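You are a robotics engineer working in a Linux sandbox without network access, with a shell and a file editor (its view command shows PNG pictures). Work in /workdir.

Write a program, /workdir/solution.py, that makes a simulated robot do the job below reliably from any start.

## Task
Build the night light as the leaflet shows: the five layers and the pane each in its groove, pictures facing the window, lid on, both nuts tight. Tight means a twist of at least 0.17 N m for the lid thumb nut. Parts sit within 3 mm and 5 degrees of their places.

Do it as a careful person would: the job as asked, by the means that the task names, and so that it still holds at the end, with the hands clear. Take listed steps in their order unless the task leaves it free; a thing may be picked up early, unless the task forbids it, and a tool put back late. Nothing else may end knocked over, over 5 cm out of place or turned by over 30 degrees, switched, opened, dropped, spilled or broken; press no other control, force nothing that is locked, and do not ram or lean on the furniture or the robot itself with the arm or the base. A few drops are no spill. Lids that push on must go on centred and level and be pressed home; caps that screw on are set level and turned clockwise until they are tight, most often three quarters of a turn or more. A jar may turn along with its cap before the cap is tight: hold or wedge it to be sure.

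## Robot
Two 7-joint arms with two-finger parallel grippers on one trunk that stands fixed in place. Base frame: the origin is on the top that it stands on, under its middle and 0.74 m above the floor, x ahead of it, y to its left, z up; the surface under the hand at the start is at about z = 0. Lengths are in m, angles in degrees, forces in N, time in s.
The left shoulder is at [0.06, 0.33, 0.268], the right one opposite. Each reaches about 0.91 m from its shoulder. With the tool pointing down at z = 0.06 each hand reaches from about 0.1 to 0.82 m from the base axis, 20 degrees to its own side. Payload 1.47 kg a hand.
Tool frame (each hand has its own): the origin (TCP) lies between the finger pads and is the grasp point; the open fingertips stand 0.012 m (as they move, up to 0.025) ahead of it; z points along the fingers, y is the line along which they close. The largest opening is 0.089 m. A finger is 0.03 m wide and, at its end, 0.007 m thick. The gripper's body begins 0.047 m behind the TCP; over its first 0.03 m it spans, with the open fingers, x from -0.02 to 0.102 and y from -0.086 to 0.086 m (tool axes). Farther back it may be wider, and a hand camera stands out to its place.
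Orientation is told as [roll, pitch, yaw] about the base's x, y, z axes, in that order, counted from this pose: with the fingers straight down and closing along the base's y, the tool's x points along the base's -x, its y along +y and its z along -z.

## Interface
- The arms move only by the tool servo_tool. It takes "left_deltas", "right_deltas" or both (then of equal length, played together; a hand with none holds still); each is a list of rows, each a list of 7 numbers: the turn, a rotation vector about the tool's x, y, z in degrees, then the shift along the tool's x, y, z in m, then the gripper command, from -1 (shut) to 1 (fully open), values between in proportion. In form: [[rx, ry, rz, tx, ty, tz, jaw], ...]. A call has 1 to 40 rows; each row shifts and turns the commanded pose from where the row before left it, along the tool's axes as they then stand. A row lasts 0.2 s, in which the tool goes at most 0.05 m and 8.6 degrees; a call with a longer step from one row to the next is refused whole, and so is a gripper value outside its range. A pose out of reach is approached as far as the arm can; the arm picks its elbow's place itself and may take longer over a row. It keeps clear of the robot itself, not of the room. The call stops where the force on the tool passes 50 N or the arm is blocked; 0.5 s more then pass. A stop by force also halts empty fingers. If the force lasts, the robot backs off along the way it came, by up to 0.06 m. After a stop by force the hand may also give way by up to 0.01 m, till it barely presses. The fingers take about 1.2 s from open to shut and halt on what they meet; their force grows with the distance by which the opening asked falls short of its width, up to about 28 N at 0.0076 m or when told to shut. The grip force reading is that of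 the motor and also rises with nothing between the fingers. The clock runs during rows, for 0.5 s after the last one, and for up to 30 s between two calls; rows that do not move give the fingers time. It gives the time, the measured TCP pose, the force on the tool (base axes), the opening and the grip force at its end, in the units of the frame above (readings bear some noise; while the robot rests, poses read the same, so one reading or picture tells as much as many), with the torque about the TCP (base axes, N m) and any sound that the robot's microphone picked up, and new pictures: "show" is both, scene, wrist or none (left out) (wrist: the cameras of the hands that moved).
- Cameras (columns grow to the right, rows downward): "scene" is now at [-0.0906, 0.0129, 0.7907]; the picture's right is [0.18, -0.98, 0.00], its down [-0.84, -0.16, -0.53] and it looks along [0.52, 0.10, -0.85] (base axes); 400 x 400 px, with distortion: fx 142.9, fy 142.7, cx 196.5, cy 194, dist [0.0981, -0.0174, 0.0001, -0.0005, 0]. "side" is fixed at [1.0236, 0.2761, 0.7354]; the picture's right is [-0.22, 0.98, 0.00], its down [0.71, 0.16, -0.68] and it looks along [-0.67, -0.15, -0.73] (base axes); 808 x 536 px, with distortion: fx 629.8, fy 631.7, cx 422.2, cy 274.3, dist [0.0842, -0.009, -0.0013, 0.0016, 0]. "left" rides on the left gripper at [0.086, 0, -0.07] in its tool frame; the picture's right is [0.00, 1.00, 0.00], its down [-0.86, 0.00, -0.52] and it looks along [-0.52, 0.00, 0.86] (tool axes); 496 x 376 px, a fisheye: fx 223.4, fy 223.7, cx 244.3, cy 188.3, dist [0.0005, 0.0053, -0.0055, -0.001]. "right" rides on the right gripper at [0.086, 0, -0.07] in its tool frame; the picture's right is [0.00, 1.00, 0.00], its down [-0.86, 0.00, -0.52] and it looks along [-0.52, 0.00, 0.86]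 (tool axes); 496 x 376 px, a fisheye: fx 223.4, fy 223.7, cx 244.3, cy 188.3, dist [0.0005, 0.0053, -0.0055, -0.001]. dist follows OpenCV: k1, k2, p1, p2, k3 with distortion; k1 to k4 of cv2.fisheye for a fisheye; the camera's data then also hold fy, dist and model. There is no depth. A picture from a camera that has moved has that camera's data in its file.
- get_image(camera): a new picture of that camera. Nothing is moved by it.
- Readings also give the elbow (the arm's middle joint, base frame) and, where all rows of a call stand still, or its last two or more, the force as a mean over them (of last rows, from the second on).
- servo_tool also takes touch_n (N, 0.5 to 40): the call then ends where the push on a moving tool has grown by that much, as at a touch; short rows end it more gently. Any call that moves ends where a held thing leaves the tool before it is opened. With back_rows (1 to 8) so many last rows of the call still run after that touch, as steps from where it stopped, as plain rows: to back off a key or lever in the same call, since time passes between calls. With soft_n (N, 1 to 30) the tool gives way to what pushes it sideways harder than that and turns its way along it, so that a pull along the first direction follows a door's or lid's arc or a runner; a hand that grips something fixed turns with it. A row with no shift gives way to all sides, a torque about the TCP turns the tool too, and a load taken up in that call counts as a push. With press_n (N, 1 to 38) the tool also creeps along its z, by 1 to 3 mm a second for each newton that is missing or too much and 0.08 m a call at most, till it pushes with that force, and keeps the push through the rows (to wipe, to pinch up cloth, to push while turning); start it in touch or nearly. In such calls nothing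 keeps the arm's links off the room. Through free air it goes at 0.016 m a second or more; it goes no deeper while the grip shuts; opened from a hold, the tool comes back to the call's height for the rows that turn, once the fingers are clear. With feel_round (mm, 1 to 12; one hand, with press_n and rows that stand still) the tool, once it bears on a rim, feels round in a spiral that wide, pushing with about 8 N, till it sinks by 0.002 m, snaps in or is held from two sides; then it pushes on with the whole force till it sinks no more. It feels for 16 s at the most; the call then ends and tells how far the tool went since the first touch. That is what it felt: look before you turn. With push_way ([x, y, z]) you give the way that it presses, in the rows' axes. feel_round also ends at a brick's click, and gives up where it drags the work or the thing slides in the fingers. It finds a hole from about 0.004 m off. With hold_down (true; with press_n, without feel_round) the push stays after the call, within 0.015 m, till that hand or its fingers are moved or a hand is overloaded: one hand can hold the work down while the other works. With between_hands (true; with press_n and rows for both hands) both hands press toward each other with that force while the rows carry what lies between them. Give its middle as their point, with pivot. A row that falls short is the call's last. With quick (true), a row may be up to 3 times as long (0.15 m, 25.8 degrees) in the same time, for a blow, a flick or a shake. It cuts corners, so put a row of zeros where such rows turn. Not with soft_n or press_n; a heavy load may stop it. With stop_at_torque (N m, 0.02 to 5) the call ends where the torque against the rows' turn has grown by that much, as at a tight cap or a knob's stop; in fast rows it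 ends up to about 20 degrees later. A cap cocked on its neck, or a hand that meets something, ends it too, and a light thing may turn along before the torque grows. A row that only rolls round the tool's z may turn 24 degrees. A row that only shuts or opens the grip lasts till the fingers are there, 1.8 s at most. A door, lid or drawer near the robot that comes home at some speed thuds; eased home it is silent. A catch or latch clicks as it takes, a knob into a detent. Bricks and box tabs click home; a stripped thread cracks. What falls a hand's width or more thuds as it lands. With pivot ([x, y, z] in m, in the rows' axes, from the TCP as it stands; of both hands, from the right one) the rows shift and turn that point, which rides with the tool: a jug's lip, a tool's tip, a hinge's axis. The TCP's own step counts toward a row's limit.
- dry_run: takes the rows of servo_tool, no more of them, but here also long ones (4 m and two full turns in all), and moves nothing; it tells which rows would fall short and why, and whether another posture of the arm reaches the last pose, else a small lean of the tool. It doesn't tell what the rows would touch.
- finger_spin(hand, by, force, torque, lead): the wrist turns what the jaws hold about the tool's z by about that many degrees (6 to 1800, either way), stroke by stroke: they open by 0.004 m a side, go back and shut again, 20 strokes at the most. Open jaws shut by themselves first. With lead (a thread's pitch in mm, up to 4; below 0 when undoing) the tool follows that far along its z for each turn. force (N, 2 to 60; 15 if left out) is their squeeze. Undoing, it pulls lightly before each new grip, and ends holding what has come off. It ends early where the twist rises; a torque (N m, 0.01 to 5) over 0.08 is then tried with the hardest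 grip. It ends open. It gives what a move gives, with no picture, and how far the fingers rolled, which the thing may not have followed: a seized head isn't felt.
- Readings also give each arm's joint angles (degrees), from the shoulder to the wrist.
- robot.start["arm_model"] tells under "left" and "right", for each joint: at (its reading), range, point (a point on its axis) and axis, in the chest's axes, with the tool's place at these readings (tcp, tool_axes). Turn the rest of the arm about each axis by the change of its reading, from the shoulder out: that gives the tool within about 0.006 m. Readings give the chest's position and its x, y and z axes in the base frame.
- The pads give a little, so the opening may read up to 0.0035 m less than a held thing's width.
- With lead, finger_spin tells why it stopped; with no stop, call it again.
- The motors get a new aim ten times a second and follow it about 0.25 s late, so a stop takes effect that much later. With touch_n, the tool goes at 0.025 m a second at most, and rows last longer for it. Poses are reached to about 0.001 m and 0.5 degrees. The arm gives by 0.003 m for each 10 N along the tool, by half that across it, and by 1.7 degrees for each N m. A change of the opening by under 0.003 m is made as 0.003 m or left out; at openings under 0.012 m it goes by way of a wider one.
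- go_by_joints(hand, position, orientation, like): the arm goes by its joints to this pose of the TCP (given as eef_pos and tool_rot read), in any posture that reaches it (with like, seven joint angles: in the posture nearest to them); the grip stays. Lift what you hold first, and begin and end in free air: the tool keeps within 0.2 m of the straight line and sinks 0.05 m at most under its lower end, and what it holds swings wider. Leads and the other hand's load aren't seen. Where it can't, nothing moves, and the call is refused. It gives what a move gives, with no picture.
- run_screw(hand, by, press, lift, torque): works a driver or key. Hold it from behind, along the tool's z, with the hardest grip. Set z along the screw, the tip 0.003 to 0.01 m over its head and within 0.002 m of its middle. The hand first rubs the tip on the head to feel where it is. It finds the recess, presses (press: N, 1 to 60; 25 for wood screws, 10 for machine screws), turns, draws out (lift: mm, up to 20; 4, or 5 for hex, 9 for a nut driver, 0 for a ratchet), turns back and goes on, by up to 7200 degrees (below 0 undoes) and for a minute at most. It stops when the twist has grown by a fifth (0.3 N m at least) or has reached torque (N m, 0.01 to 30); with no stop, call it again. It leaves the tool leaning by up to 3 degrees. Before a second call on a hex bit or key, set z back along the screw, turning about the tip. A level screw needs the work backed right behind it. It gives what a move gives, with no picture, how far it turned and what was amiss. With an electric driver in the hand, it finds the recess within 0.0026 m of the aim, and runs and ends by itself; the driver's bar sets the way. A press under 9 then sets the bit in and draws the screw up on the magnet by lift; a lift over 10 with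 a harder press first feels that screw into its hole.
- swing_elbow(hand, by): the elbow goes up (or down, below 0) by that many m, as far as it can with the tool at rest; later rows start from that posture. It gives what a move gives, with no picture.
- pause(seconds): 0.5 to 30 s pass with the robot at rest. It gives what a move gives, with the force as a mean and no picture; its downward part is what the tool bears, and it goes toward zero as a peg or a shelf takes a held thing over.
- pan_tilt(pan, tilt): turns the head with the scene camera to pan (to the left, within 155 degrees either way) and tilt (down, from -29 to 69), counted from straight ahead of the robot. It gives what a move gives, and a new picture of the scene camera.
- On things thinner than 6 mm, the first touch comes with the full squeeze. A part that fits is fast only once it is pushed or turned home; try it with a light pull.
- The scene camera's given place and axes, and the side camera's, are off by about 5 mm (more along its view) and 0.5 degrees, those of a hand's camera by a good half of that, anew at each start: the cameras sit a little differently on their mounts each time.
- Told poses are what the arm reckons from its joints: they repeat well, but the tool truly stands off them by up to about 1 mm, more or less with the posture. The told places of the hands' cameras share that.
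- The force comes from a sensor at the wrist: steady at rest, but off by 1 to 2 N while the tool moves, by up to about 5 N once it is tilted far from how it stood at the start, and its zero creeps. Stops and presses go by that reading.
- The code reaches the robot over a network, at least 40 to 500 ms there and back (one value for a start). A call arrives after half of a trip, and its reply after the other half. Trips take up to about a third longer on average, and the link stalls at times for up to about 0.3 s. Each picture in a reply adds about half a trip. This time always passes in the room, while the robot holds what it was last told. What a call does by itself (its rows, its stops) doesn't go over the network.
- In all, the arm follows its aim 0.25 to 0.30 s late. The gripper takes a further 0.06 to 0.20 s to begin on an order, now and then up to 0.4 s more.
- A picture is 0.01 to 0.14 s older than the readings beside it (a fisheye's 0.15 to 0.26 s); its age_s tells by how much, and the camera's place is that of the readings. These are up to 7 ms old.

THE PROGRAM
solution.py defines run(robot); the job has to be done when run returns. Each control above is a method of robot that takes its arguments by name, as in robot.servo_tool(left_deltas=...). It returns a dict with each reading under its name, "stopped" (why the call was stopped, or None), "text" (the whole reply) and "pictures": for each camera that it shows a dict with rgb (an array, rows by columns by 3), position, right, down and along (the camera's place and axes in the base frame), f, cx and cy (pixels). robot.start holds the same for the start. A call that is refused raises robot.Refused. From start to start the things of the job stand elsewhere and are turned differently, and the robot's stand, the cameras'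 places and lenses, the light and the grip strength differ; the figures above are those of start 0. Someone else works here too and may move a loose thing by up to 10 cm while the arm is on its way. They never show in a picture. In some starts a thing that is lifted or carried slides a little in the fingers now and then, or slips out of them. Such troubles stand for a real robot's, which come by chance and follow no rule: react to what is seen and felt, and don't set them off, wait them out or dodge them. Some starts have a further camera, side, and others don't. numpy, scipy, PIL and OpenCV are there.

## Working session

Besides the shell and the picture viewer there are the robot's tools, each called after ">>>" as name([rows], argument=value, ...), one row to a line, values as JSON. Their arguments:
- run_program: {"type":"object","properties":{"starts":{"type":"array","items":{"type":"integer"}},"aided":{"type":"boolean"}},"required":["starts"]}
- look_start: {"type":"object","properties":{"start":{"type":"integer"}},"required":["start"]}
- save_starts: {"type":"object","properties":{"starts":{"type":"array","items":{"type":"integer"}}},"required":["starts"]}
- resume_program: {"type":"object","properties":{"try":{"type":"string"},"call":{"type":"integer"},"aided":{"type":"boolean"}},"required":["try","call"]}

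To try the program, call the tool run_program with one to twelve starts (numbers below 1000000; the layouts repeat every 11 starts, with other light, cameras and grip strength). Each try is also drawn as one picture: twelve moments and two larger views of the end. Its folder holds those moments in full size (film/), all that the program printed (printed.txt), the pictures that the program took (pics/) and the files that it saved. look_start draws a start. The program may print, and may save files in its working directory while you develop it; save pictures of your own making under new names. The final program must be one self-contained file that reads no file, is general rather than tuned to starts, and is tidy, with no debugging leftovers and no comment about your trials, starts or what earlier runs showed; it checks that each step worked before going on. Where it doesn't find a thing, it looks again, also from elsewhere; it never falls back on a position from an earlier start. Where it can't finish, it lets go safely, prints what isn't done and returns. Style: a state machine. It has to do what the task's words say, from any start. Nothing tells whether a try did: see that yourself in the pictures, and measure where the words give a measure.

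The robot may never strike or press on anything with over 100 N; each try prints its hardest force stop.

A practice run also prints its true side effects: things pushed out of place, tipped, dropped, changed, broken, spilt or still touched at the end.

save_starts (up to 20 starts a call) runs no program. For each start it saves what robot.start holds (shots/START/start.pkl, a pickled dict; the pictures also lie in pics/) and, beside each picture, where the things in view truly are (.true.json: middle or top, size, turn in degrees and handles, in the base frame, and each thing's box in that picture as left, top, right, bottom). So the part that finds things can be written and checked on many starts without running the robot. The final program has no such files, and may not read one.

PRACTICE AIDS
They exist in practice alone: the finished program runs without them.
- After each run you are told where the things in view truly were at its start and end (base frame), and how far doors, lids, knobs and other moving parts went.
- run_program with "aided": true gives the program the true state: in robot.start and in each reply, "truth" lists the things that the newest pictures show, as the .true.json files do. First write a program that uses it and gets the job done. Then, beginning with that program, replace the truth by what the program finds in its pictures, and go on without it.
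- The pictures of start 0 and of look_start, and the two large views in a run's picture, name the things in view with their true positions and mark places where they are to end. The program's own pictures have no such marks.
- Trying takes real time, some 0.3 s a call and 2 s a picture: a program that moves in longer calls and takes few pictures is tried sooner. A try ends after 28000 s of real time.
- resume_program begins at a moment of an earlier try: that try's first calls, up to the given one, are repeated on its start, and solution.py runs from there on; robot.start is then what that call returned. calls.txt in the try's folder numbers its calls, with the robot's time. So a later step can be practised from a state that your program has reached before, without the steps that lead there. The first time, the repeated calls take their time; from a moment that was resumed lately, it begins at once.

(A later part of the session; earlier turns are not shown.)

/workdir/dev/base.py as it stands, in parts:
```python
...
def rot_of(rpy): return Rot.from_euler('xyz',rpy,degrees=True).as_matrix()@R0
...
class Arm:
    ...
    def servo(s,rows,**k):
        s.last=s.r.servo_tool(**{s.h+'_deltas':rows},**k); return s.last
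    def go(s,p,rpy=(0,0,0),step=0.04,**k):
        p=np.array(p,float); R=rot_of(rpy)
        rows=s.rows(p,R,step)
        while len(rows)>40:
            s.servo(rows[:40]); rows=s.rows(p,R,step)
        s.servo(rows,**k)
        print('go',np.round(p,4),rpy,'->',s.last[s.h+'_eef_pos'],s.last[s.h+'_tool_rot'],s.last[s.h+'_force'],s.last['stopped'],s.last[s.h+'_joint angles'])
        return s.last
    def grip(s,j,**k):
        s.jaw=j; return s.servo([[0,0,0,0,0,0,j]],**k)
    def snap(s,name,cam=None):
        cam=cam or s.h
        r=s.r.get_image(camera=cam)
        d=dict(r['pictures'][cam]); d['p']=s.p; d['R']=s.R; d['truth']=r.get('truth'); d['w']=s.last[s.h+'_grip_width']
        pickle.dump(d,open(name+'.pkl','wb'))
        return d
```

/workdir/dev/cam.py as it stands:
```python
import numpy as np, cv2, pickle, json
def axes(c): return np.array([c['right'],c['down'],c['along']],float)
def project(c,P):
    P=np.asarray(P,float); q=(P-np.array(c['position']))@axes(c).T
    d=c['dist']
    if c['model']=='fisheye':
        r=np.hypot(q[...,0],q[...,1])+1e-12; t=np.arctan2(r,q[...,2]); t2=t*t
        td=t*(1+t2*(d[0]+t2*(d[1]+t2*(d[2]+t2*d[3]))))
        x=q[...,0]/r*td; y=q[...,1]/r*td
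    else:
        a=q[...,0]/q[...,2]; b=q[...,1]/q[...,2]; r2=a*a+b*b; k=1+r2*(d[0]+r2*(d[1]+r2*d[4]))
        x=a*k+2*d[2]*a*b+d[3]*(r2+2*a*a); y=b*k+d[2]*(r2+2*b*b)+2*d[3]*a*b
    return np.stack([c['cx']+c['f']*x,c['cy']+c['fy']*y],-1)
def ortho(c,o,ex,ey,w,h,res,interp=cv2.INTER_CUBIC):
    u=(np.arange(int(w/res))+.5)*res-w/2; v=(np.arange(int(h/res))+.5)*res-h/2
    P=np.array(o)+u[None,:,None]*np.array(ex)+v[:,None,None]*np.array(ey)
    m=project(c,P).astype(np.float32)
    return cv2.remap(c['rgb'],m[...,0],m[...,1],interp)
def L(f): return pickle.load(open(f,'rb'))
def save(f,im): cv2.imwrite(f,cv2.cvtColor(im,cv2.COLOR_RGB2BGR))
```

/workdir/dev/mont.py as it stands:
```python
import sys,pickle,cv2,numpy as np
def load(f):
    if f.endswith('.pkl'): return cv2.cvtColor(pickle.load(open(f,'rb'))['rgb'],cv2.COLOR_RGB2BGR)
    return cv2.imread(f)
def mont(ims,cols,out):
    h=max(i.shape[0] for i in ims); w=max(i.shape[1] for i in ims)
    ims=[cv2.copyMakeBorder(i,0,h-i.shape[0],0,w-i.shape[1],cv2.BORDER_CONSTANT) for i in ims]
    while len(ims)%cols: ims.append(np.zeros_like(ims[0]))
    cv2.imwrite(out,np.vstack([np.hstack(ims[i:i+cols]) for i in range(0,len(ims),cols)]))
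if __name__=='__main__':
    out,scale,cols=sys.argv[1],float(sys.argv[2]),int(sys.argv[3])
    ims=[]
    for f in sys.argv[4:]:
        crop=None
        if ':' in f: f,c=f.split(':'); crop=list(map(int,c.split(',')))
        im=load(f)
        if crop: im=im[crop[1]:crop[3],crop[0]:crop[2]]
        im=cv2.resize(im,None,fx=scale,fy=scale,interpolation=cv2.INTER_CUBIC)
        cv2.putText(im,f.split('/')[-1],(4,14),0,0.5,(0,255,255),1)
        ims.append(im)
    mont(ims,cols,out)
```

View /workdir/v1.png

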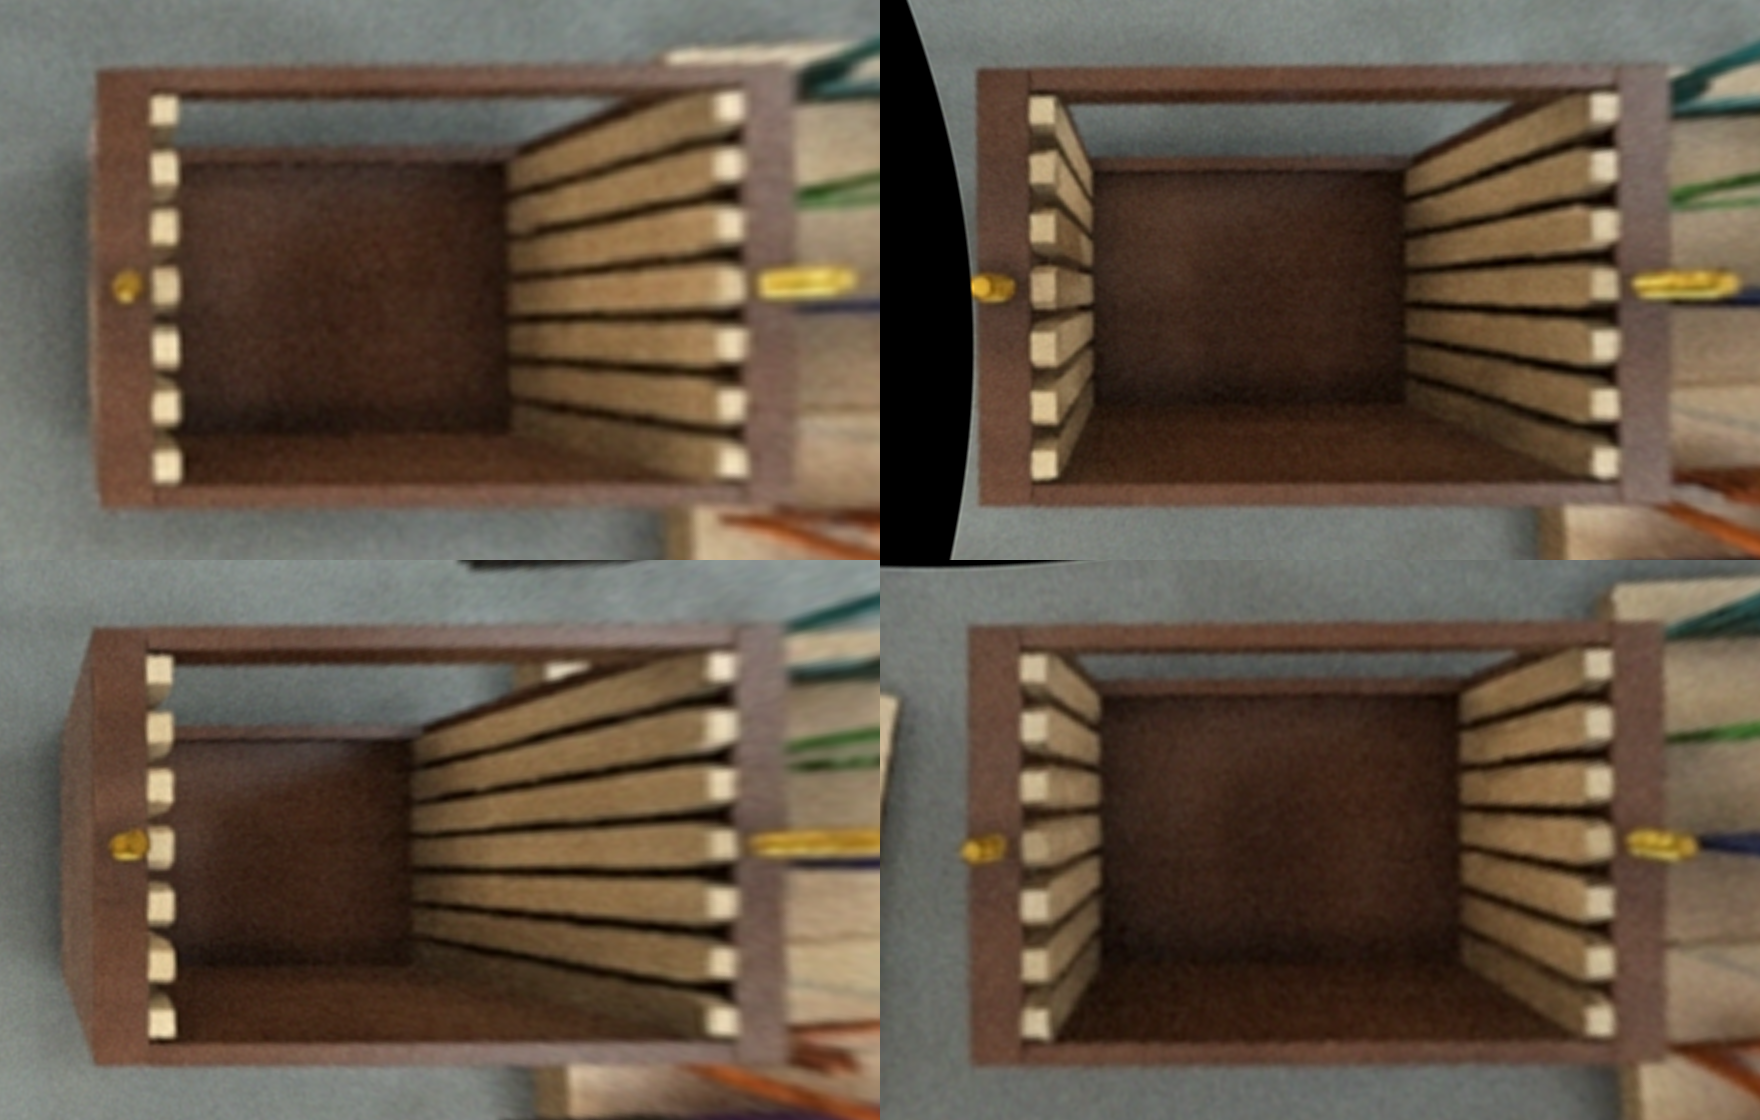

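```bash
cd /workdir; cat > dev/e3.py <<'E'
def run(robot):
    a=Arm(robot); b=Arm(robot,'right')
    def show(t): print(t,a.last['left_eef_pos'],a.last['left_tool_rot'],a.last['left_force'],a.last['left_torque'],a.last['left_grip_width'],a.last['left_grip_force'],a.last['time_s'])
    a.go([0.45,0.14,0.25])
    for i in range(3): a.servo([[0,0,0,0,0,0,1]]); show('zero')
    for i in range(3): a.go([0.45,0.14,0.25])
    for i in range(6): a.servo([[0,0,0,0,0.0003,0,1]]); show('+y.3')
    for i in range(6): a.servo([[0,0,0,0,-0.0003,0,1]]); show('-y.3')
    for i in range(5): a.servo([[0,0,0,0.0003,0,0,1]]); show('+x.3')
    for i in range(4): a.servo([[0,0,0.2,0,0,0,1]]); show('+rz.2')
    a.servo([[0,0,0,0,0.02,0,1]]*2); show('y40'); a.servo([[0,0,0,0,-0.02,0,1]]*2); show('y-40')
    a.servo([[0,0,0,0,0.02,0,1]]*2+[[0,0,0,0,0,0,1]]*3); show('y40'); a.servo([[0,0,0,0,-0.02,0,1]]*2+[[0,0,0,0,0,0,1]]*3); show('y-40')
    a.go([0.3,0.2,0.2])
    for yaw in (0,45,90,135,179):
      for tgt in ([0.148,0.217,0.028],[0.189,0.229,0.028],[0.24,0.21,0.028]):
        rows=a.rows(np.array(tgt)+[0,0,0.15],rot_of((0,0,yaw)),step=0.1,ang=30)+[[0,0,0,0,0,0.05,1]]*3
        print(yaw,tgt,robot.dry_run(left_deltas=rows)['text'])
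    a.go([0.45,0.16,0.33])
    b.go([0.45,-0.02,0.34],(30,0,0))
    a.go([0.4,0.14,0.25],(0,0,0))
    for j in (1,0,-0.5,-0.8,-1):
        a.grip(j); show('jaw %s'%j); a.snap('jaw%s'%j); a.snap('jaws%s'%j,'side')
E
cat dev/base.py dev/e3.py > solution.py
```

```text
(no output)
```

>>> run_program(starts=[0])

```text
start 0: the program ran to its end; ended at 43 s after 66 calls; force stops 0; side effects: none; picture: runs/004_start0/film.png
truly, at the start (base frame, m): night light case middle [0.457, 0.146, 0.066], turned 177.0 degrees; sky layer middle [0.67, 0.134, 0.054], turned -180.0 degrees; mountain layer middle [0.67, 0.02, 0.054], turned -180.0 degrees; forest layer middle [0.67, 0.21, 0.054], turned -180.0 degrees; cottage layer middle [0.67, 0.058, 0.054], turned -180.0 degrees; meadow layer middle [0.67, 0.172, 0.054], turned -180.0 degrees; night light pane middle [0.67, 0.096, 0.054], turned -180.0 degrees; lamp lid middle [0.184, 0.079, 0.03], turned 168.0 degrees; lid thumb nut middle [0.246, 0.178, 0.013], turned 78.0 degrees; lid thumb nut middle [0.168, 0.195, 0.013], turned 78.0 degrees; night light leaflet middle [0.458, -0.155, 0.133], turned 172.0 degrees; lamp lid board middle [0.193, 0.123, 0.008], turned 168.0 degrees
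truly, at the end (base frame, m): night light case middle [0.457, 0.146, 0.066], turned 177.0 degrees; sky layer middle [0.67, 0.134, 0.054], turned -180.0 degrees; mountain layer middle [0.67, 0.02, 0.054], turned -180.0 degrees; forest layer middle [0.67, 0.21, 0.054], turned -180.0 degrees; cottage layer middle [0.67, 0.058, 0.054], turned -180.0 degrees; meadow layer middle [0.67, 0.172, 0.054], turned -180.0 degrees; night light pane middle [0.67, 0.096, 0.054], turned -180.0 degrees; lamp lid middle [0.184, 0.079, 0.03], turned 168.0 degrees; lid thumb nut middle [0.246, 0.178, 0.013], turned 78.0 degrees; lid thumb nut middle [0.168, 0.195, 0.013], turned 78.0 degrees; night light leaflet middle [0.458, -0.155, 0.133], turned 172.0 degrees; lamp lid board middle [0.193, 0.123, 0.008], turned 168.0 degrees; layer rack middle [0.67, 0.115, 0.008], turned -180.0 degrees
89, 0.229, 0.028] left hand would fall short: row 5 (row 5: joint 2, 4 at its end (1 is at the shoulder); short by 0.03 m and 0.0 degrees; another posture of the arm reaches the last pose)
45 [0.24, 0.21, 0.028] every row is in reach
90 [0.148, 0.217, 0.028] left hand would fall short: row 6, 7 (row 6: joint 2, 4 at its end (1 is at the shoulder); short by 0.015 m and 0.0 degrees; another posture of the arm reaches the last pose)
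90 [0.189, 0.229, 0.028] left hand would fall short: row 7 (row 7: joint 2, 4 at its end (1 is at the shoulder); short by 0.03 m and 0.0 degrees; another posture of the arm reaches the last pose)
90 [0.24, 0.21, 0.028] every row is in reach
135 [0.148, 0.217, 0.028] left hand would fall short: row 7, 8 (row 7: joint 2, 4 at its end (1 is at the shoulder); short by 0.015 m and 0.0 degrees; another posture of the arm reaches the last pose)
135 [0.189, 0.229, 0.028] left hand would fall short: row 8 (row 8: joint 2, 4 at its end (1 is at the shoulder); short by 0.03 m and 0.0 degrees; another posture of the arm reaches the last pose)
135 [0.24, 0.21, 0.028] every row is in reach
179 [0.148, 0.217, 0.028] left hand would fall short: row 8, 9 (row 8: joint 2, 4 at its end (1 is at the shoulder); short by 0.015 m and 0.0 degrees; another posture of the arm reaches the last pose)
179 [0.189, 0.229, 0.028] left hand would fall short: row 9 (row 9: joint 2, 4 at its end (1 is at the shoulder); short by 0.03 m and 0.0 degrees; another posture of the arm reaches the last pose)
179 [0.24, 0.21, 0.028] every row is in reach
go [0.45 0.16 0.33] (0, 0, 0) -> [0.4512, 0.1593, 0.3291] [-0.1, 0.4, -0.2] [0.4, 0.1, -0.2] None [58.0, -11.7, -31.0, 110.8, -5.8, 79.7, -151.5]
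go [ 0.45 -0.02  0.34] (30, 0, 0) -> [0.4503, -0.0204, 0.3402] [29.9, -0.1, -0.2] [-0.4, -0.1, 0.3] None [-6.8, -10.2, 31.8, 114.4, 35.9, 64.9, -167.6]
go [0.4  0.14 0.25] (0, 0, 0) -> [0.3999, 0.1405, 0.2501] [0.1, -0.1, 0.0] [0.0, 0.5, 0.1] None [58.0, -18.2, -26.0, 129.9, -8.7, 66.8, -143.4]
jaw 1 [0.3999, 0.1406, 0.2501] [0.0, 0.0, 0.0] [0.2, 0.4, 0.2] [-0.06, 0.03, 0.0] 0.0887 0.1 37.2
jaw 0 [0.3999, 0.1406, 0.2501] [0.0, 0.0, 0.0] [0.4, 0.4, 0.1] [-0.06, 0.06, 0.0] 0.0439 0.1 38.8
jaw -0.5 [0.3999, 0.1406, 0.2501] [0.0, 0.0, 0.0] [0.3, 0.6, 0.2] [-0.08, 0.05, 0.0] 0.022 0.1 40.5
jaw -0.8 [0.3999, 0.1406, 0.2501] [0.0, 0.0, 0.0] [0.6, 0.5, -0.1] [-0.07, 0.09, 0.0] 0.0085 0.1 41.9
jaw -1 [0.3999, 0.1406, 0.2501] [0.0, 0.0, 0.0] [0.4, 0.5, 0.1] [-0.07, 0.05, 0.0] 0.0 22.4 43.1
```

```bash
cd /workdir; R=runs/004_start0; head -42 $R/printed.txt | cut -c1-220; python3 dev/mont.py v1.png 2 3 $R/jaw-0.5.pkl:120,160,370,376 $R/jaw-0.8.pkl:120,160,370,376 $R/jaw-1.pkl:120,160,370,376 $R/jaws-0.5.pkl:300,0,550,216 $R/jaws-0.8.pkl:300,0,550,216 $R/jaws-1.pkl:300,0,550,216
```

```text
go [0.45 0.14 0.25] (0, 0, 0) -> [0.4502, 0.14, 0.2503] [0.1, 0.1, 0.0] [-0.1, 0.2, 0.3] None [58.8, -8.8, -31.1, 121.4, -5.0, 66.4, -149.9]
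zero [0.4503, 0.1399, 0.2501] [0.0, -0.1, 0.0] [-0.3, 0.7, -0.1] [-0.1, -0.05, 0.0] 0.0887 0.0 2.5
zero [0.4502, 0.1399, 0.2502] [0.0, -0.1, 0.0] [-0.2, 0.8, 0.0] [-0.12, -0.03, 0.0] 0.0887 0.1 3.3
zero [0.4503, 0.1399, 0.2502] [0.0, -0.1, 0.0] [-0.2, 0.8, 0.2] [-0.12, -0.04, 0.0] 0.0887 0.1 4.1
go [0.45 0.14 0.25] (0, 0, 0) -> [0.4503, 0.1399, 0.2502] [0.0, -0.1, 0.0] [-0.2, 0.8, 0.1] None [58.8, -8.9, -31.0, 121.6, -5.0, 66.1, -149.9]
go [0.45 0.14 0.25] (0, 0, 0) -> [0.4493, 0.1397, 0.2501] [0.0, -0.1, 0.0] [-0.2, 0.4, -0.2] None [58.8, -9.1, -30.9, 121.7, -5.1, 66.1, -149.7]
go [0.45 0.14 0.25] (0, 0, 0) -> [0.4503, 0.14, 0.2491] [-0.1, 0.4, 0.1] [-0.1, -0.1, -0.2] None [58.7, -8.5, -31.2, 121.3, -4.5, 66.4, -150.3]
+y.3 [0.4502, 0.14, 0.249] [-0.1, 0.4, 0.0] [-0.2, -0.2, -0.1] [0.03, -0.03, 0.0] 0.0887 0.1 7.5
+y.3 [0.4502, 0.14, 0.249] [-0.1, 0.4, 0.0] [-0.2, -0.1, -0.2] [0.0, -0.03, 0.0] 0.0887 0.1 8.3
+y.3 [0.4499, 0.1411, 0.2491] [-0.1, 0.4, 0.0] [-0.4, 0.3, 0.1] [-0.05, -0.06, 0.0] 0.0887 0.0 9.1
+y.3 [0.4499, 0.1409, 0.2492] [-0.1, 0.4, 0.0] [-0.3, 0.3, 0.0] [-0.05, -0.05, 0.0] 0.0887 0.2 9.9
+y.3 [0.4499, 0.141, 0.2492] [-0.1, 0.4, 0.0] [-0.3, 0.1, 0.0] [-0.03, -0.04, 0.0] 0.0887 0.1 10.8
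+y.3 [0.4498, 0.1418, 0.25] [-0.1, 0.4, 0.0] [-0.2, 0.2, -0.1] [-0.03, -0.03, 0.0] 0.0887 0.1 11.6
-y.3 [0.4498, 0.1417, 0.2499] [-0.1, 0.4, 0.0] [-0.3, 0.0, -0.4] [0.0, -0.04, -0.01] 0.0887 0.0 12.4
-y.3 [0.4499, 0.1408, 0.25] [-0.1, 0.4, 0.0] [-0.1, 0.3, 0.0] [-0.05, -0.01, 0.0] 0.0887 0.0 13.2
-y.3 [0.4499, 0.141, 0.25] [-0.1, 0.4, 0.0] [-0.2, 0.3, 0.1] [-0.04, -0.03, 0.0] 0.0887 0.0 14.1
-y.3 [0.4499, 0.141, 0.25] [-0.1, 0.4, 0.0] [-0.1, 0.2, 0.3] [-0.03, -0.01, 0.0] 0.0887 0.0 14.9
-y.3 [0.4503, 0.1399, 0.2498] [-0.1, 0.4, 0.0] [0.0, 0.3, 0.0] [-0.05, -0.01, 0.0] 0.0887 0.1 15.7
-y.3 [0.4503, 0.14, 0.2497] [-0.1, 0.4, 0.0] [0.0, 0.1, 0.3] [-0.02, 0.0, 0.0] 0.0887 0.0 16.6
+x.3 [0.4503, 0.14, 0.2497] [-0.1, 0.4, 0.0] [0.1, 0.4, 0.0] [-0.06, 0.01, 0.0] 0.0887 0.1 17.4
+x.3 [0.4503, 0.14, 0.2497] [-0.1, 0.4, 0.0] [0.0, 0.4, 0.0] [-0.06, 0.01, 0.0] 0.0887 0.1 18.2
+x.3 [0.4489, 0.1397, 0.2497] [-0.1, 0.4, 0.0] [0.2, 0.3, -0.3] [-0.05, 0.03, 0.0] 0.0887 0.1 19.0
+x.3 [0.449, 0.1398, 0.2497] [-0.1, 0.4, 0.0] [0.0, 0.5, -0.3] [-0.08, 0.0, 0.0] 0.0887 0.1 19.8
+x.3 [0.449, 0.1398, 0.2497] [-0.1, 0.4, 0.0] [-0.1, 0.4, -0.2] [-0.06, -0.01, 0.0] 0.0887 0.0 20.7
+rz.2 [0.449, 0.1398, 0.2497] [-0.1, 0.4, 0.0] [0.0, 0.5, -0.3] [-0.07, 0.01, 0.0] 0.0887 0.1 21.5
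+rz.2 [0.449, 0.1398, 0.2497] [-0.1, 0.4, -0.5] [0.3, 0.3, -0.4] [-0.04, 0.04, 0.0] 0.0887 0.0 22.3
+rz.2 [0.449, 0.1398, 0.2497] [-0.1, 0.4, -0.5] [0.4, 0.2, -0.5] [-0.02, 0.06, 0.0] 0.0887 0.0 23.1
+rz.2 [0.449, 0.1398, 0.2497] [-0.1, 0.4, -0.5] [0.3, 0.4, -0.3] [-0.06, 0.05, 0.0] 0.0887 0.0 24.0
y40 [0.4493, 0.1802, 0.2493] [-0.1, 0.4, -0.7] [0.3, 0.4, 0.2] [-0.06, 0.05, 0.0] 0.0887 0.0 25.0
y-40 [0.4484, 0.1399, 0.2492] [0.0, 0.4, -0.6] [0.0, 0.3, 0.0] [-0.04, 0.0, 0.0] 0.0887 0.1 26.0
y40 [0.4494, 0.18, 0.2494] [0.0, 0.4, -0.6] [0.1, 0.5, 0.0] [-0.07, 0.01, 0.0] 0.0887 0.1 27.6
y-40 [0.4487, 0.1403, 0.249] [0.0, 0.4, -0.6] [0.3, 0.1, -0.1] [0.0, 0.04, 0.01] 0.0887 0.0 29.3
go [0.3 0.2 0.2] (0, 0, 0) -> [0.2995, 0.2006, 0.2] [-0.1, -0.4, -0.2] [0.0, 0.2, -0.2] None [52.7, -42.7, -21.6, 155.3, -16.1, 65.9, -137.1]
0 [0.148, 0.217, 0.028] left hand would fall short: row 4, 5 (row 4: joint 2, 4 at its end (1 is at the shoulder); short by 0.015 m and 0.0 degrees; another posture of the arm reaches the last pose)
0 [0.189, 0.229, 0.028] left hand would fall short: row 5 (row 5: joint 2, 4 at its end (1 is at the shoulder); short by 0.03 m and 0.0 degrees; another posture of the arm reaches the last pose)
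0 [0.24, 0.21, 0.028] every row is in reach
45 [0.148, 0.217, 0.028] left hand would fall short: row 2, 3, 4, 5 (row 2: the arm would meet the robot's body; short by 0.014 m and 4.0 degrees; no clear posture reaches the last pose from here; it does with the tool t
45 [0.189, 0.229, 0.028] left hand would fall short: row 5 (row 5: joint 2, 4 at its end (1 is at the shoulder); short by 0.03 m and 0.0 degrees; another posture of the arm reaches the last pose)
45 [0.24, 0.21, 0.028] every row is in reach
90 [0.148, 0.217, 0.028] left hand would fall short: row 6, 7 (row 6: joint 2, 4 at its end (1 is at the shoulder); short by 0.015 m and 0.0 degrees; another posture of the arm reaches the last pose)
90 [0.189, 0.229, 0.028] left hand would fall short: row 7 (row 7: joint 2, 4 at its end (1 is at the shoulder); short by 0.03 m and 0.0 degrees; another posture of the arm reaches the last pose)
90 [0.24, 0.21, 0.028] every row is in reach
```

View /workdir/v1.png

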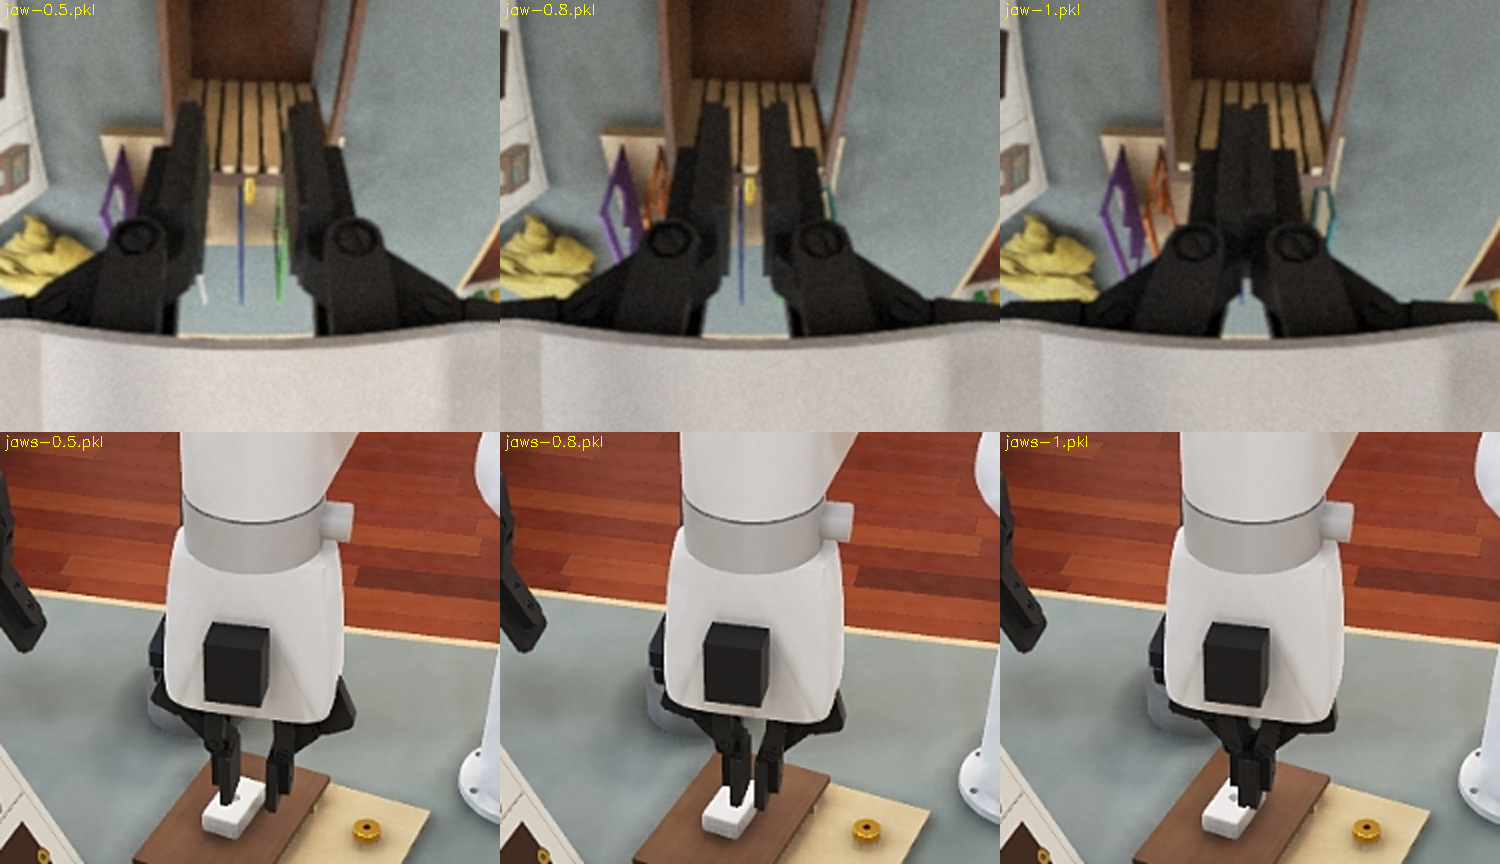

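```bash
cd /workdir; cat > dev/base.py <<'E'
import json, pickle, math
import numpy as np, cv2
from scipy.spatial.transform import Rotation as Rot
R0=np.diag([-1.,1,-1])
def rot_of(rpy): return Rot.from_euler('xyz',rpy,degrees=True).as_matrix()@R0
def rpy_of(R): return Rot.from_matrix(R@R0).as_euler('xyz',degrees=True)
class Arm:
    def __init__(s,robot,hand='left'):
        s.r=robot; s.h=hand; s.last=robot.start; s.jaw=1.0; s.sync()
    def sync(s): s.cp=s.p; s.cR=s.R
    @property
    def p(s): return np.array(s.last[s.h+'_eef_pos'])
    @property
    def R(s): return rot_of(s.last[s.h+'_tool_rot'])
    def rows(s,p,R,step=0.04,ang=7.5,p0=None,R0_=None):
        p0=s.cp if p0 is None else p0; Ra=s.cR if R0_ is None else R0_
        rv=Rot.from_matrix(Ra.T@R).as_rotvec()
        n=max(1,math.ceil(np.linalg.norm(p-p0)/step),math.ceil(np.degrees(np.linalg.norm(rv))/ang))
        out=[]
        for i in range(n):
            Ri=Ra@Rot.from_rotvec(rv*i/n).as_matrix()
            out.append([*np.degrees(rv/n).tolist(),*(Ri.T@(p-p0)/n).tolist(),s.jaw])
        return out
    def servo(s,rows,**k):
        s.last=s.r.servo_tool(**{s.h+'_deltas':rows},**k)
        for r in rows:
            s.cp=s.cp+s.cR@np.array(r[3:6]); s.cR=s.cR@Rot.from_rotvec(r[:3],degrees=True).as_matrix()
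        if s.last['stopped']: s.sync()
        return s.last
    def err(s): return np.r_[(s.p-s.cp)*1000,Rot.from_matrix(s.R@s.cR.T).as_rotvec(degrees=True)]
    def show(s,t=''):
        L=s.last;h=s.h
        print(t,L[h+'_eef_pos'],L[h+'_tool_rot'],'F',L[h+'_force'],L[h+'_torque'],'g',L[h+'_grip_width'],L[h+'_grip_force'],L['stopped'] or '')
    def go(s,p,rpy=(0,0,0),step=0.04,quiet=False,**k):
        p=np.array(p,float); R=rot_of(rpy)
        rows=s.rows(p,R,step)
        while len(rows)>40:
            s.servo(rows[:40],**k); rows=rows[40:]
            if s.last['stopped']: break
        else: s.servo(rows,**k)
        if not quiet: s.show('go %s %s ->'%(np.round(p,4),np.round(rpy,1)))
        return s.last
    def grip(s,j,**k):
        s.jaw=j; s.servo([[0,0,0,0,0,0,j]],**k); s.show('grip')
    def width(s,w): s.grip(2*w/0.0887-1)
    def snap(s,name,cam=None):
        cam=cam or s.h
        r=s.r.get_image(camera=cam)
        d=dict(r['pictures'][cam]); d['p']=s.p; d['R']=s.R; d['truth']=r.get('truth'); d['w']=s.last[s.h+'_grip_width']
        pickle.dump(d,open(name+'.pkl','wb'))
        return d
E
cat > dev/e4.py <<'E'
def run(robot):
    np.set_printoptions(precision=2,suppress=True)
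    a=Arm(robot); rng=np.random.default_rng(0)
    Z=[0,0,0,0,0,0,1]
    a.go([0.45,0.14,0.25])
    for name,d,ang in (('big',0.05,15),('5mm',0.005,3),('2mm',0.002,1),('2mm0',0.002,0)):
        E=[];E2=[]
        for i in range(12):
            v=rng.normal(size=3); v*=d/np.linalg.norm(v)*(-1 if v@(a.cp-[0.45,0.14,0.25])>0 else 1)
            w=rng.normal(size=3); w*=ang/np.linalg.norm(w)*(-1 if w@rpy_of(a.cR)>0 else 1)
            a.go(a.cp+v,rpy_of(a.cR)+w,quiet=True); E.append(a.err())
            a.servo([Z,Z]); E2.append(a.err())
        print(name,np.mean(E,0),np.std(E,0),'|',np.mean(E2,0),np.std(E2,0))
    a.go([0.45,0.14,0.3])
    E=[]
    for i in range(12):
        a.go(a.cp-[0,0,0.005],quiet=True,step=0.0025,touch_n=3); print(a.err())
    for i,(dx,dy,z,rpy) in enumerate([(0.06,0,0.2,(0,0,0)),(0.06,0,0.26,(0,0,0)),(0.0,0,0.2,(0,0,0)),(0.03,0.04,0.2,(0,0,45)),(0.0,0.06,0.2,(0,0,90)),(-0.04,0.04,0.2,(0,0,135)),(-0.06,0.0,0.2,(0,0,175)),(0,0,0.2,(0,0,90)),(0.04,-0.03,0.2,(0,0,-25)),(0.02,0,0.2,(0,20,0)),(0.06,0,0.2,(15,0,0))]):
        a.go([0.457+dx,0.146+dy,z],rpy); a.servo([Z]); print(a.last['left_joint angles']); a.snap('cal%d'%i)
E
cat dev/base.py dev/e4.py > solution.py
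```

```text
(no output)
```

>>> run_program(starts=[0])

```text
start 0: the program ran to its end; ended at 145 s after 143 calls; force stops 0; side effects: none; picture: runs/005_start0/film.png
truly, at the start (base frame, m): night light case middle [0.457, 0.146, 0.066], turned 177.0 degrees; sky layer middle [0.67, 0.134, 0.054], turned -180.0 degrees; mountain layer middle [0.67, 0.02, 0.054], turned -180.0 degrees; forest layer middle [0.67, 0.21, 0.054], turned -180.0 degrees; cottage layer middle [0.67, 0.058, 0.054], turned -180.0 degrees; meadow layer middle [0.67, 0.172, 0.054], turned -180.0 degrees; night light pane middle [0.67, 0.096, 0.054], turned -180.0 degrees; lamp lid middle [0.184, 0.079, 0.03], turned 168.0 degrees; lid thumb nut middle [0.246, 0.178, 0.013], turned 78.0 degrees; lid thumb nut middle [0.168, 0.195, 0.013], turned 78.0 degrees; night light leaflet middle [0.458, -0.155, 0.133], turned 172.0 degrees; lamp lid board middle [0.193, 0.123, 0.008], turned 168.0 degrees
truly, at the end (base frame, m): night light case middle [0.457, 0.146, 0.066], turned 177.0 degrees; sky layer middle [0.67, 0.134, 0.054], turned -180.0 degrees; mountain layer middle [0.67, 0.02, 0.054], turned -180.0 degrees; forest layer middle [0.67, 0.21, 0.054], turned -180.0 degrees; cottage layer middle [0.67, 0.058, 0.054], turned -180.0 degrees; meadow layer middle [0.67, 0.172, 0.054], turned -180.0 degrees; night light pane middle [0.67, 0.096, 0.054], turned -180.0 degrees; lamp lid middle [0.184, 0.079, 0.03], turned 168.0 degrees; lid thumb nut middle [0.246, 0.178, 0.013], turned 78.0 degrees; lid thumb nut middle [0.168, 0.195, 0.013], turned 78.0 degrees; layer rack middle [0.67, 0.115, 0.008], turned -180.0 degrees; night light leaflet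 middle [0.458, -0.155, 0.133], turned 172.0 degrees; lamp lid board middle [0.193, 0.123, 0.008], turned 168.0 degrees
.07 -0.12 -0.07] [0.15 0.29 0.35 0.   0.   0.  ]
go [0.45 0.14 0.3 ] [0 0 0] -> [0.4501, 0.1394, 0.3004] [-0.1, 0.0, -0.1] F [-0.2, 0.4, -0.1] [-0.06, -0.03, 0.01] g 0.0887 0.1 
[ 0.1 -0.4 -0.8 -0.1  0.   0. ]
[ 0.1 -0.4  0.1 -0.1  0.   0. ]
[ 0.1 -0.8 -0.5 -0.1  0.   0. ]
[ 0.2 -0.7 -0.7 -0.1  0.   0. ]
[ 0.3 -1.  -0.5 -0.1  0.   0. ]
[ 0.  -1.  -0.9 -0.1  0.   0. ]
[ 0.3 -0.9 -1.4 -0.1  0.   0. ]
[ 0.  -1.  -0.9 -0.1  0.   0. ]
[ 0.5 -1.1 -1.2 -0.1  0.   0. ]
[ 0.2 -1.1 -0.9 -0.1  0.   0. ]
[ 0.5 -0.9 -1.2 -0.1  0.   0. ]
[ 0.4 -1.1 -1.4 -0.1  0.   0. ]
go [0.52 0.15 0.2 ] [0 0 0] -> [0.5164, 0.1447, 0.1999] [-0.1, 0.0, -0.1] F [0.3, 0.3, -0.3] [-0.05, 0.05, 0.01] g 0.0887 0.0 
[49.7, 6.7, -28.7, 114.7, 3.8, 59.5, -160.8]
go [0.52 0.15 0.26] [0 0 0] -> [0.5171, 0.1453, 0.2583] [-0.1, 0.0, 0.0] F [0.2, 0.6, -0.3] [-0.08, 0.03, 0.0] g 0.0887 0.1 
[49.1, 3.8, -28.0, 108.0, 2.0, 68.7, -159.6]
go [0.46 0.15 0.2 ] [0 0 0] -> [0.4571, 0.1443, 0.1985] [-0.1, -0.1, -0.1] F [0.3, 0.5, -0.4] [-0.08, 0.06, 0.0] g 0.0887 0.1 
[50.6, -4.4, -25.2, 126.5, -2.1, 57.5, -153.4]
go [0.49 0.19 0.2 ] [ 0  0 45] -> [0.4873, 0.1855, 0.1981] [0.0, 0.2, 45.1] F [0.4, 0.5, -0.3] [-0.08, 0.05, 0.0] g 0.0887 0.0 
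[45.1, -1.7, -26.3, 123.7, -0.7, 57.8, -115.9]
go [0.46 0.21 0.2 ] [ 0  0 90] -> [0.4572, 0.2048, 0.1989] [-0.3, 0.2, 90.3] F [0.1, 0.7, -0.1] [-0.11, 0.02, 0.0] g 0.0887 0.1 
[48.0, -9.6, -29.5, 131.1, -5.5, 57.0, -68.0]
go [0.42 0.19 0.2 ] [  0   0 135] -> [0.4171, 0.1851, 0.1983] [-0.2, 0.2, 135.3] F [0.5, 0.8, -0.2] [-0.12, 0.08, 0.0] g 0.0887 0.0 
[43.2, -15.2, -20.0, 136.9, -6.2, 57.4, -17.7]
go [0.4  0.15 0.2 ] [  0   0 175] -> [0.3975, 0.1452, 0.1986] [-0.2, 0.1, 174.8] F [0.0, 0.5, -0.5] [-0.06, 0.0, 0.0] g 0.0887 0.0 
[40.0, -14.6, -10.7, 136.9, -3.4, 57.4, 26.7]
go [0.46 0.15 0.2 ] [ 0  0 90] -> [0.4575, 0.1441, 0.1986] [0.1, -0.1, 89.9] F [-0.1, 0.9, 0.2] [-0.14, -0.02, 0.0] g 0.0887 0.1 
[43.9, -4.2, -18.5, 126.4, -1.6, 57.6, -63.6]
go [0.5  0.12 0.2 ] [  0   0 -25] -> [0.4983, 0.1146, 0.1984] [-0.2, 0.1, -25.1] F [0.5, 1.0, 0.4] [-0.15, 0.07, 0.0] g 0.0887 0.0 
[132.1, -49.3, -85.7, 112.0, -50.2, 79.0, -143.4]
go [0.48 0.15 0.2 ] [ 0 20  0] -> [0.4774, 0.1445, 0.1986] [0.1, 19.8, 0.0] F [0.2, 1.1, -0.1] [-0.15, 0.03, 0.02] g 0.0887 0.1 
[137.5, -48.9, -94.3, 100.5, -34.2, 92.3, -128.5]
go [0.52 0.15 0.2 ] [15  0  0] -> [0.5178, 0.1447, 0.199] [15.0, 0.0, 0.1] F [0.0, 0.9, 0.3] [-0.14, -0.02, 0.0] g 0.0887 0.1 
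[143.0, -39.6, -97.4, 104.2, -49.2, 87.1, -122.0]
```

```bash
cd /workdir; head -19 runs/005_start0/printed.txt
```

```text
go [0.45 0.14 0.25] [0 0 0] -> [0.4502, 0.14, 0.2503] [0.1, 0.1, 0.0] F [-0.1, 0.2, 0.3] [-0.03, -0.02, 0.0] g 0.0887 0.1 
big [ 0.2  -0.58  0.14 -0.1  -0.1  -0.03] [0.31 0.38 0.4  0.14 0.15 0.14] | [ 0.13 -0.69  0.16 -0.09 -0.07  0.  ] [0.2  0.24 0.29 0.15 0.11 0.17]
5mm [ 0.21 -0.85  0.33 -0.07 -0.02  0.01] [0.26 0.32 0.42 0.15 0.12 0.14] | [ 0.26 -0.79  0.26 -0.05 -0.    0.02] [0.23 0.27 0.28 0.13 0.1  0.13]
2mm [ 0.24 -0.81  0.13 -0.07  0.   -0.07] [0.3  0.37 0.33 0.11 0.1  0.09] | [ 0.21 -0.72  0.11 -0.07  0.01 -0.06] [0.25 0.3  0.24 0.13 0.11 0.12]
2mm0 [ 0.24 -0.78  0.06 -0.09 -0.12 -0.13] [0.11 0.31 0.36 0.04 0.   0.05] | [ 0.3  -0.74  0.05 -0.07 -0.12 -0.07] [0.15 0.29 0.35 0.   0.   0.  ]
go [0.45 0.14 0.3 ] [0 0 0] -> [0.4501, 0.1394, 0.3004] [-0.1, 0.0, -0.1] F [-0.2, 0.4, -0.1] [-0.06, -0.03, 0.01] g 0.0887 0.1 
[ 0.1 -0.4 -0.8 -0.1  0.   0. ]
[ 0.1 -0.4  0.1 -0.1  0.   0. ]
[ 0.1 -0.8 -0.5 -0.1  0.   0. ]
[ 0.2 -0.7 -0.7 -0.1  0.   0. ]
[ 0.3 -1.  -0.5 -0.1  0.   0. ]
[ 0.  -1.  -0.9 -0.1  0.   0. ]
[ 0.3 -0.9 -1.4 -0.1  0.   0. ]
[ 0.  -1.  -0.9 -0.1  0.   0. ]
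[ 0.5 -1.1 -1.2 -0.1  0.   0. ]
[ 0.2 -1.1 -0.9 -0.1  0.   0. ]
[ 0.5 -0.9 -1.2 -0.1  0.   0. ]
[ 0.4 -1.1 -1.4 -0.1  0.   0. ]
go [0.52 0.15 0.2 ] [0 0 0] -> [0.5164, 0.1447, 0.1999] [-0.1, 0.0, -0.1] F [0.3, 0.3, -0.3] [-0.05, 0.05, 0.01] g 0.0887 0.0 
```

```bash
cd /workdir; python3 - <<'E'
import sys; sys.path.insert(0,'dev')
from cam import *
from base import *
np.set_printoptions(precision=4,suppress=True)
for i in range(11):
    v=L('runs/005_start0/cal%d.pkl'%i); print(v['R'].T@(v['position']-v['p']), (axes(v)@v['R']).ravel(), v['age_s'])
for s in range(6):
    S=L('shots/%d/start.pkl'%s)
    for h in ('left','right'):
        v=S['pictures'][h]; R=rot_of(S[h+'_tool_rot']); print(s,h,R.T@(v['position']-S[h+'_eef_pos']),(axes(v)@R).ravel(),v['f'],v['cx'],v['cy'])
E
R=runs/005_start0; python3 dev/mont.py v1.png 4 2 $R/cal0.pkl:140,0,350,120 $R/cal0.pkl:140,150,350,270 $R/cal6.pkl:140,0,350,120 $R/cal6.pkl:140,150,350,270
```

```text
[ 0.087  -0.0001 -0.0696] [-0.0006  1.     -0.0001 -0.8552 -0.0005 -0.5185 -0.5185 -0.0002  0.8552] 0.225
[ 0.0872  0.0001 -0.0696] [-0.0005  1.      0.0002 -0.8551 -0.0004 -0.5186 -0.5187 -0.0004  0.8551] 0.224
[ 0.0872 -0.0001 -0.0699] [-0.0005  1.      0.0006 -0.855  -0.0002 -0.5186 -0.5186 -0.0007  0.855 ] 0.225
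[ 0.0871 -0.0003 -0.0698] [ 0.0002  1.      0.0023 -0.8553  0.0013 -0.5182 -0.5182 -0.0019  0.8552] 0.227
[ 0.0873 -0.0005 -0.0699] [ 0.0009  1.      0.002  -0.8562  0.0018 -0.5166 -0.5166 -0.0013  0.8562] 0.217
[ 0.0871 -0.0003 -0.0698] [ 0.0002  1.0001  0.0016 -0.857   0.001  -0.5154 -0.5154 -0.0012  0.857 ] 0.196
[ 0.0871 -0.0002 -0.0696] [ 0.0007  1.0001  0.0005 -0.8569  0.0008 -0.5156 -0.5156  0.      0.8569] 0.218
[ 0.0869 -0.0005 -0.0698] [ 0.001   1.      0.0014 -0.8566  0.0015 -0.516  -0.516  -0.0007  0.8566] 0.22
[ 0.0871 -0.0003 -0.0699] [-0.0002  1.0001  0.0005 -0.8551 -0.     -0.5184 -0.5185 -0.0005  0.8551] 0.215
[ 0.0869 -0.0004 -0.0699] [ 0.0002  1.     -0.0003 -0.8549  0.0001 -0.5188 -0.5188  0.0005  0.8549] 0.208
[ 0.087  -0.0003 -0.0698] [ 0.0001  1.0001  0.0015 -0.8548  0.0009 -0.5191 -0.5191 -0.0012  0.8547] 0.228
0 left [ 0.0871 -0.0003 -0.0698] [ 0.0005  1.      0.0013 -0.8548  0.0011 -0.5189 -0.5189 -0.0008  0.8548] 223.4 244.3 188.3
0 right [ 0.0862 -0.0007 -0.0697] [ 0.0003  1.      0.0002 -0.8553  0.0004 -0.5181 -0.5181 -0.0001  0.8553] 223.4 244.3 188.3
1 left [ 0.087  -0.0001 -0.0699] [-0.0008  1.     -0.0012 -0.8555 -0.0013 -0.5177 -0.5177  0.0005  0.8555] 223.4 244.3 188.3
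1 right [ 0.0865 -0.0004 -0.0696] [-0.0015  1.     -0.0008 -0.8557 -0.0016 -0.5174 -0.5174 -0.0001  0.8557] 223.4 244.3 188.3
2 left [ 0.0873  0.0002 -0.0698] [-0.002   1.      0.0001 -0.855  -0.0017 -0.5185 -0.5185 -0.0011  0.855 ] 223.4 244.3 188.3
2 right [ 0.0863 -0.0006 -0.0699] [-0.0022  1.     -0.0009 -0.8553 -0.0023 -0.5181 -0.5181 -0.0005  0.8553] 223.4 244.3 188.3
3 left [ 0.087  -0.0002 -0.0695] [-0.0004  1.     -0.0008 -0.856  -0.0008 -0.5171 -0.5171  0.0005  0.856 ] 223.4 244.3 188.3
3 right [ 0.0861 -0.0002 -0.07  ] [ 0.      1.      0.     -0.8557  0.     -0.5176 -0.5176  0.      0.8557] 223.4 244.3 188.3
4 left [ 0.0872 -0.0001 -0.0699] [-0.0013  1.      0.0013 -0.8568 -0.0005 -0.5156 -0.5156 -0.0017  0.8568] 223.4 244.3 188.3
4 right [ 0.0862 -0.0007 -0.07  ] [-0.0018  1.     -0.     -0.8567 -0.0017 -0.5158 -0.5158 -0.0009  0.8567] 223.4 244.3 188.3
5 left [ 0.0872 -0.0002 -0.0697] [ 0.0011  1.      0.0007 -0.8557  0.0013 -0.5174 -0.5174 -0.      0.8557] 223.4 244.3 188.3
5 right [ 0.0859 -0.0003 -0.0699] [ 0.0009  1.      0.0005 -0.8564  0.001  -0.5164 -0.5164 -0.      0.8564] 223.4 244.3 188.3
```

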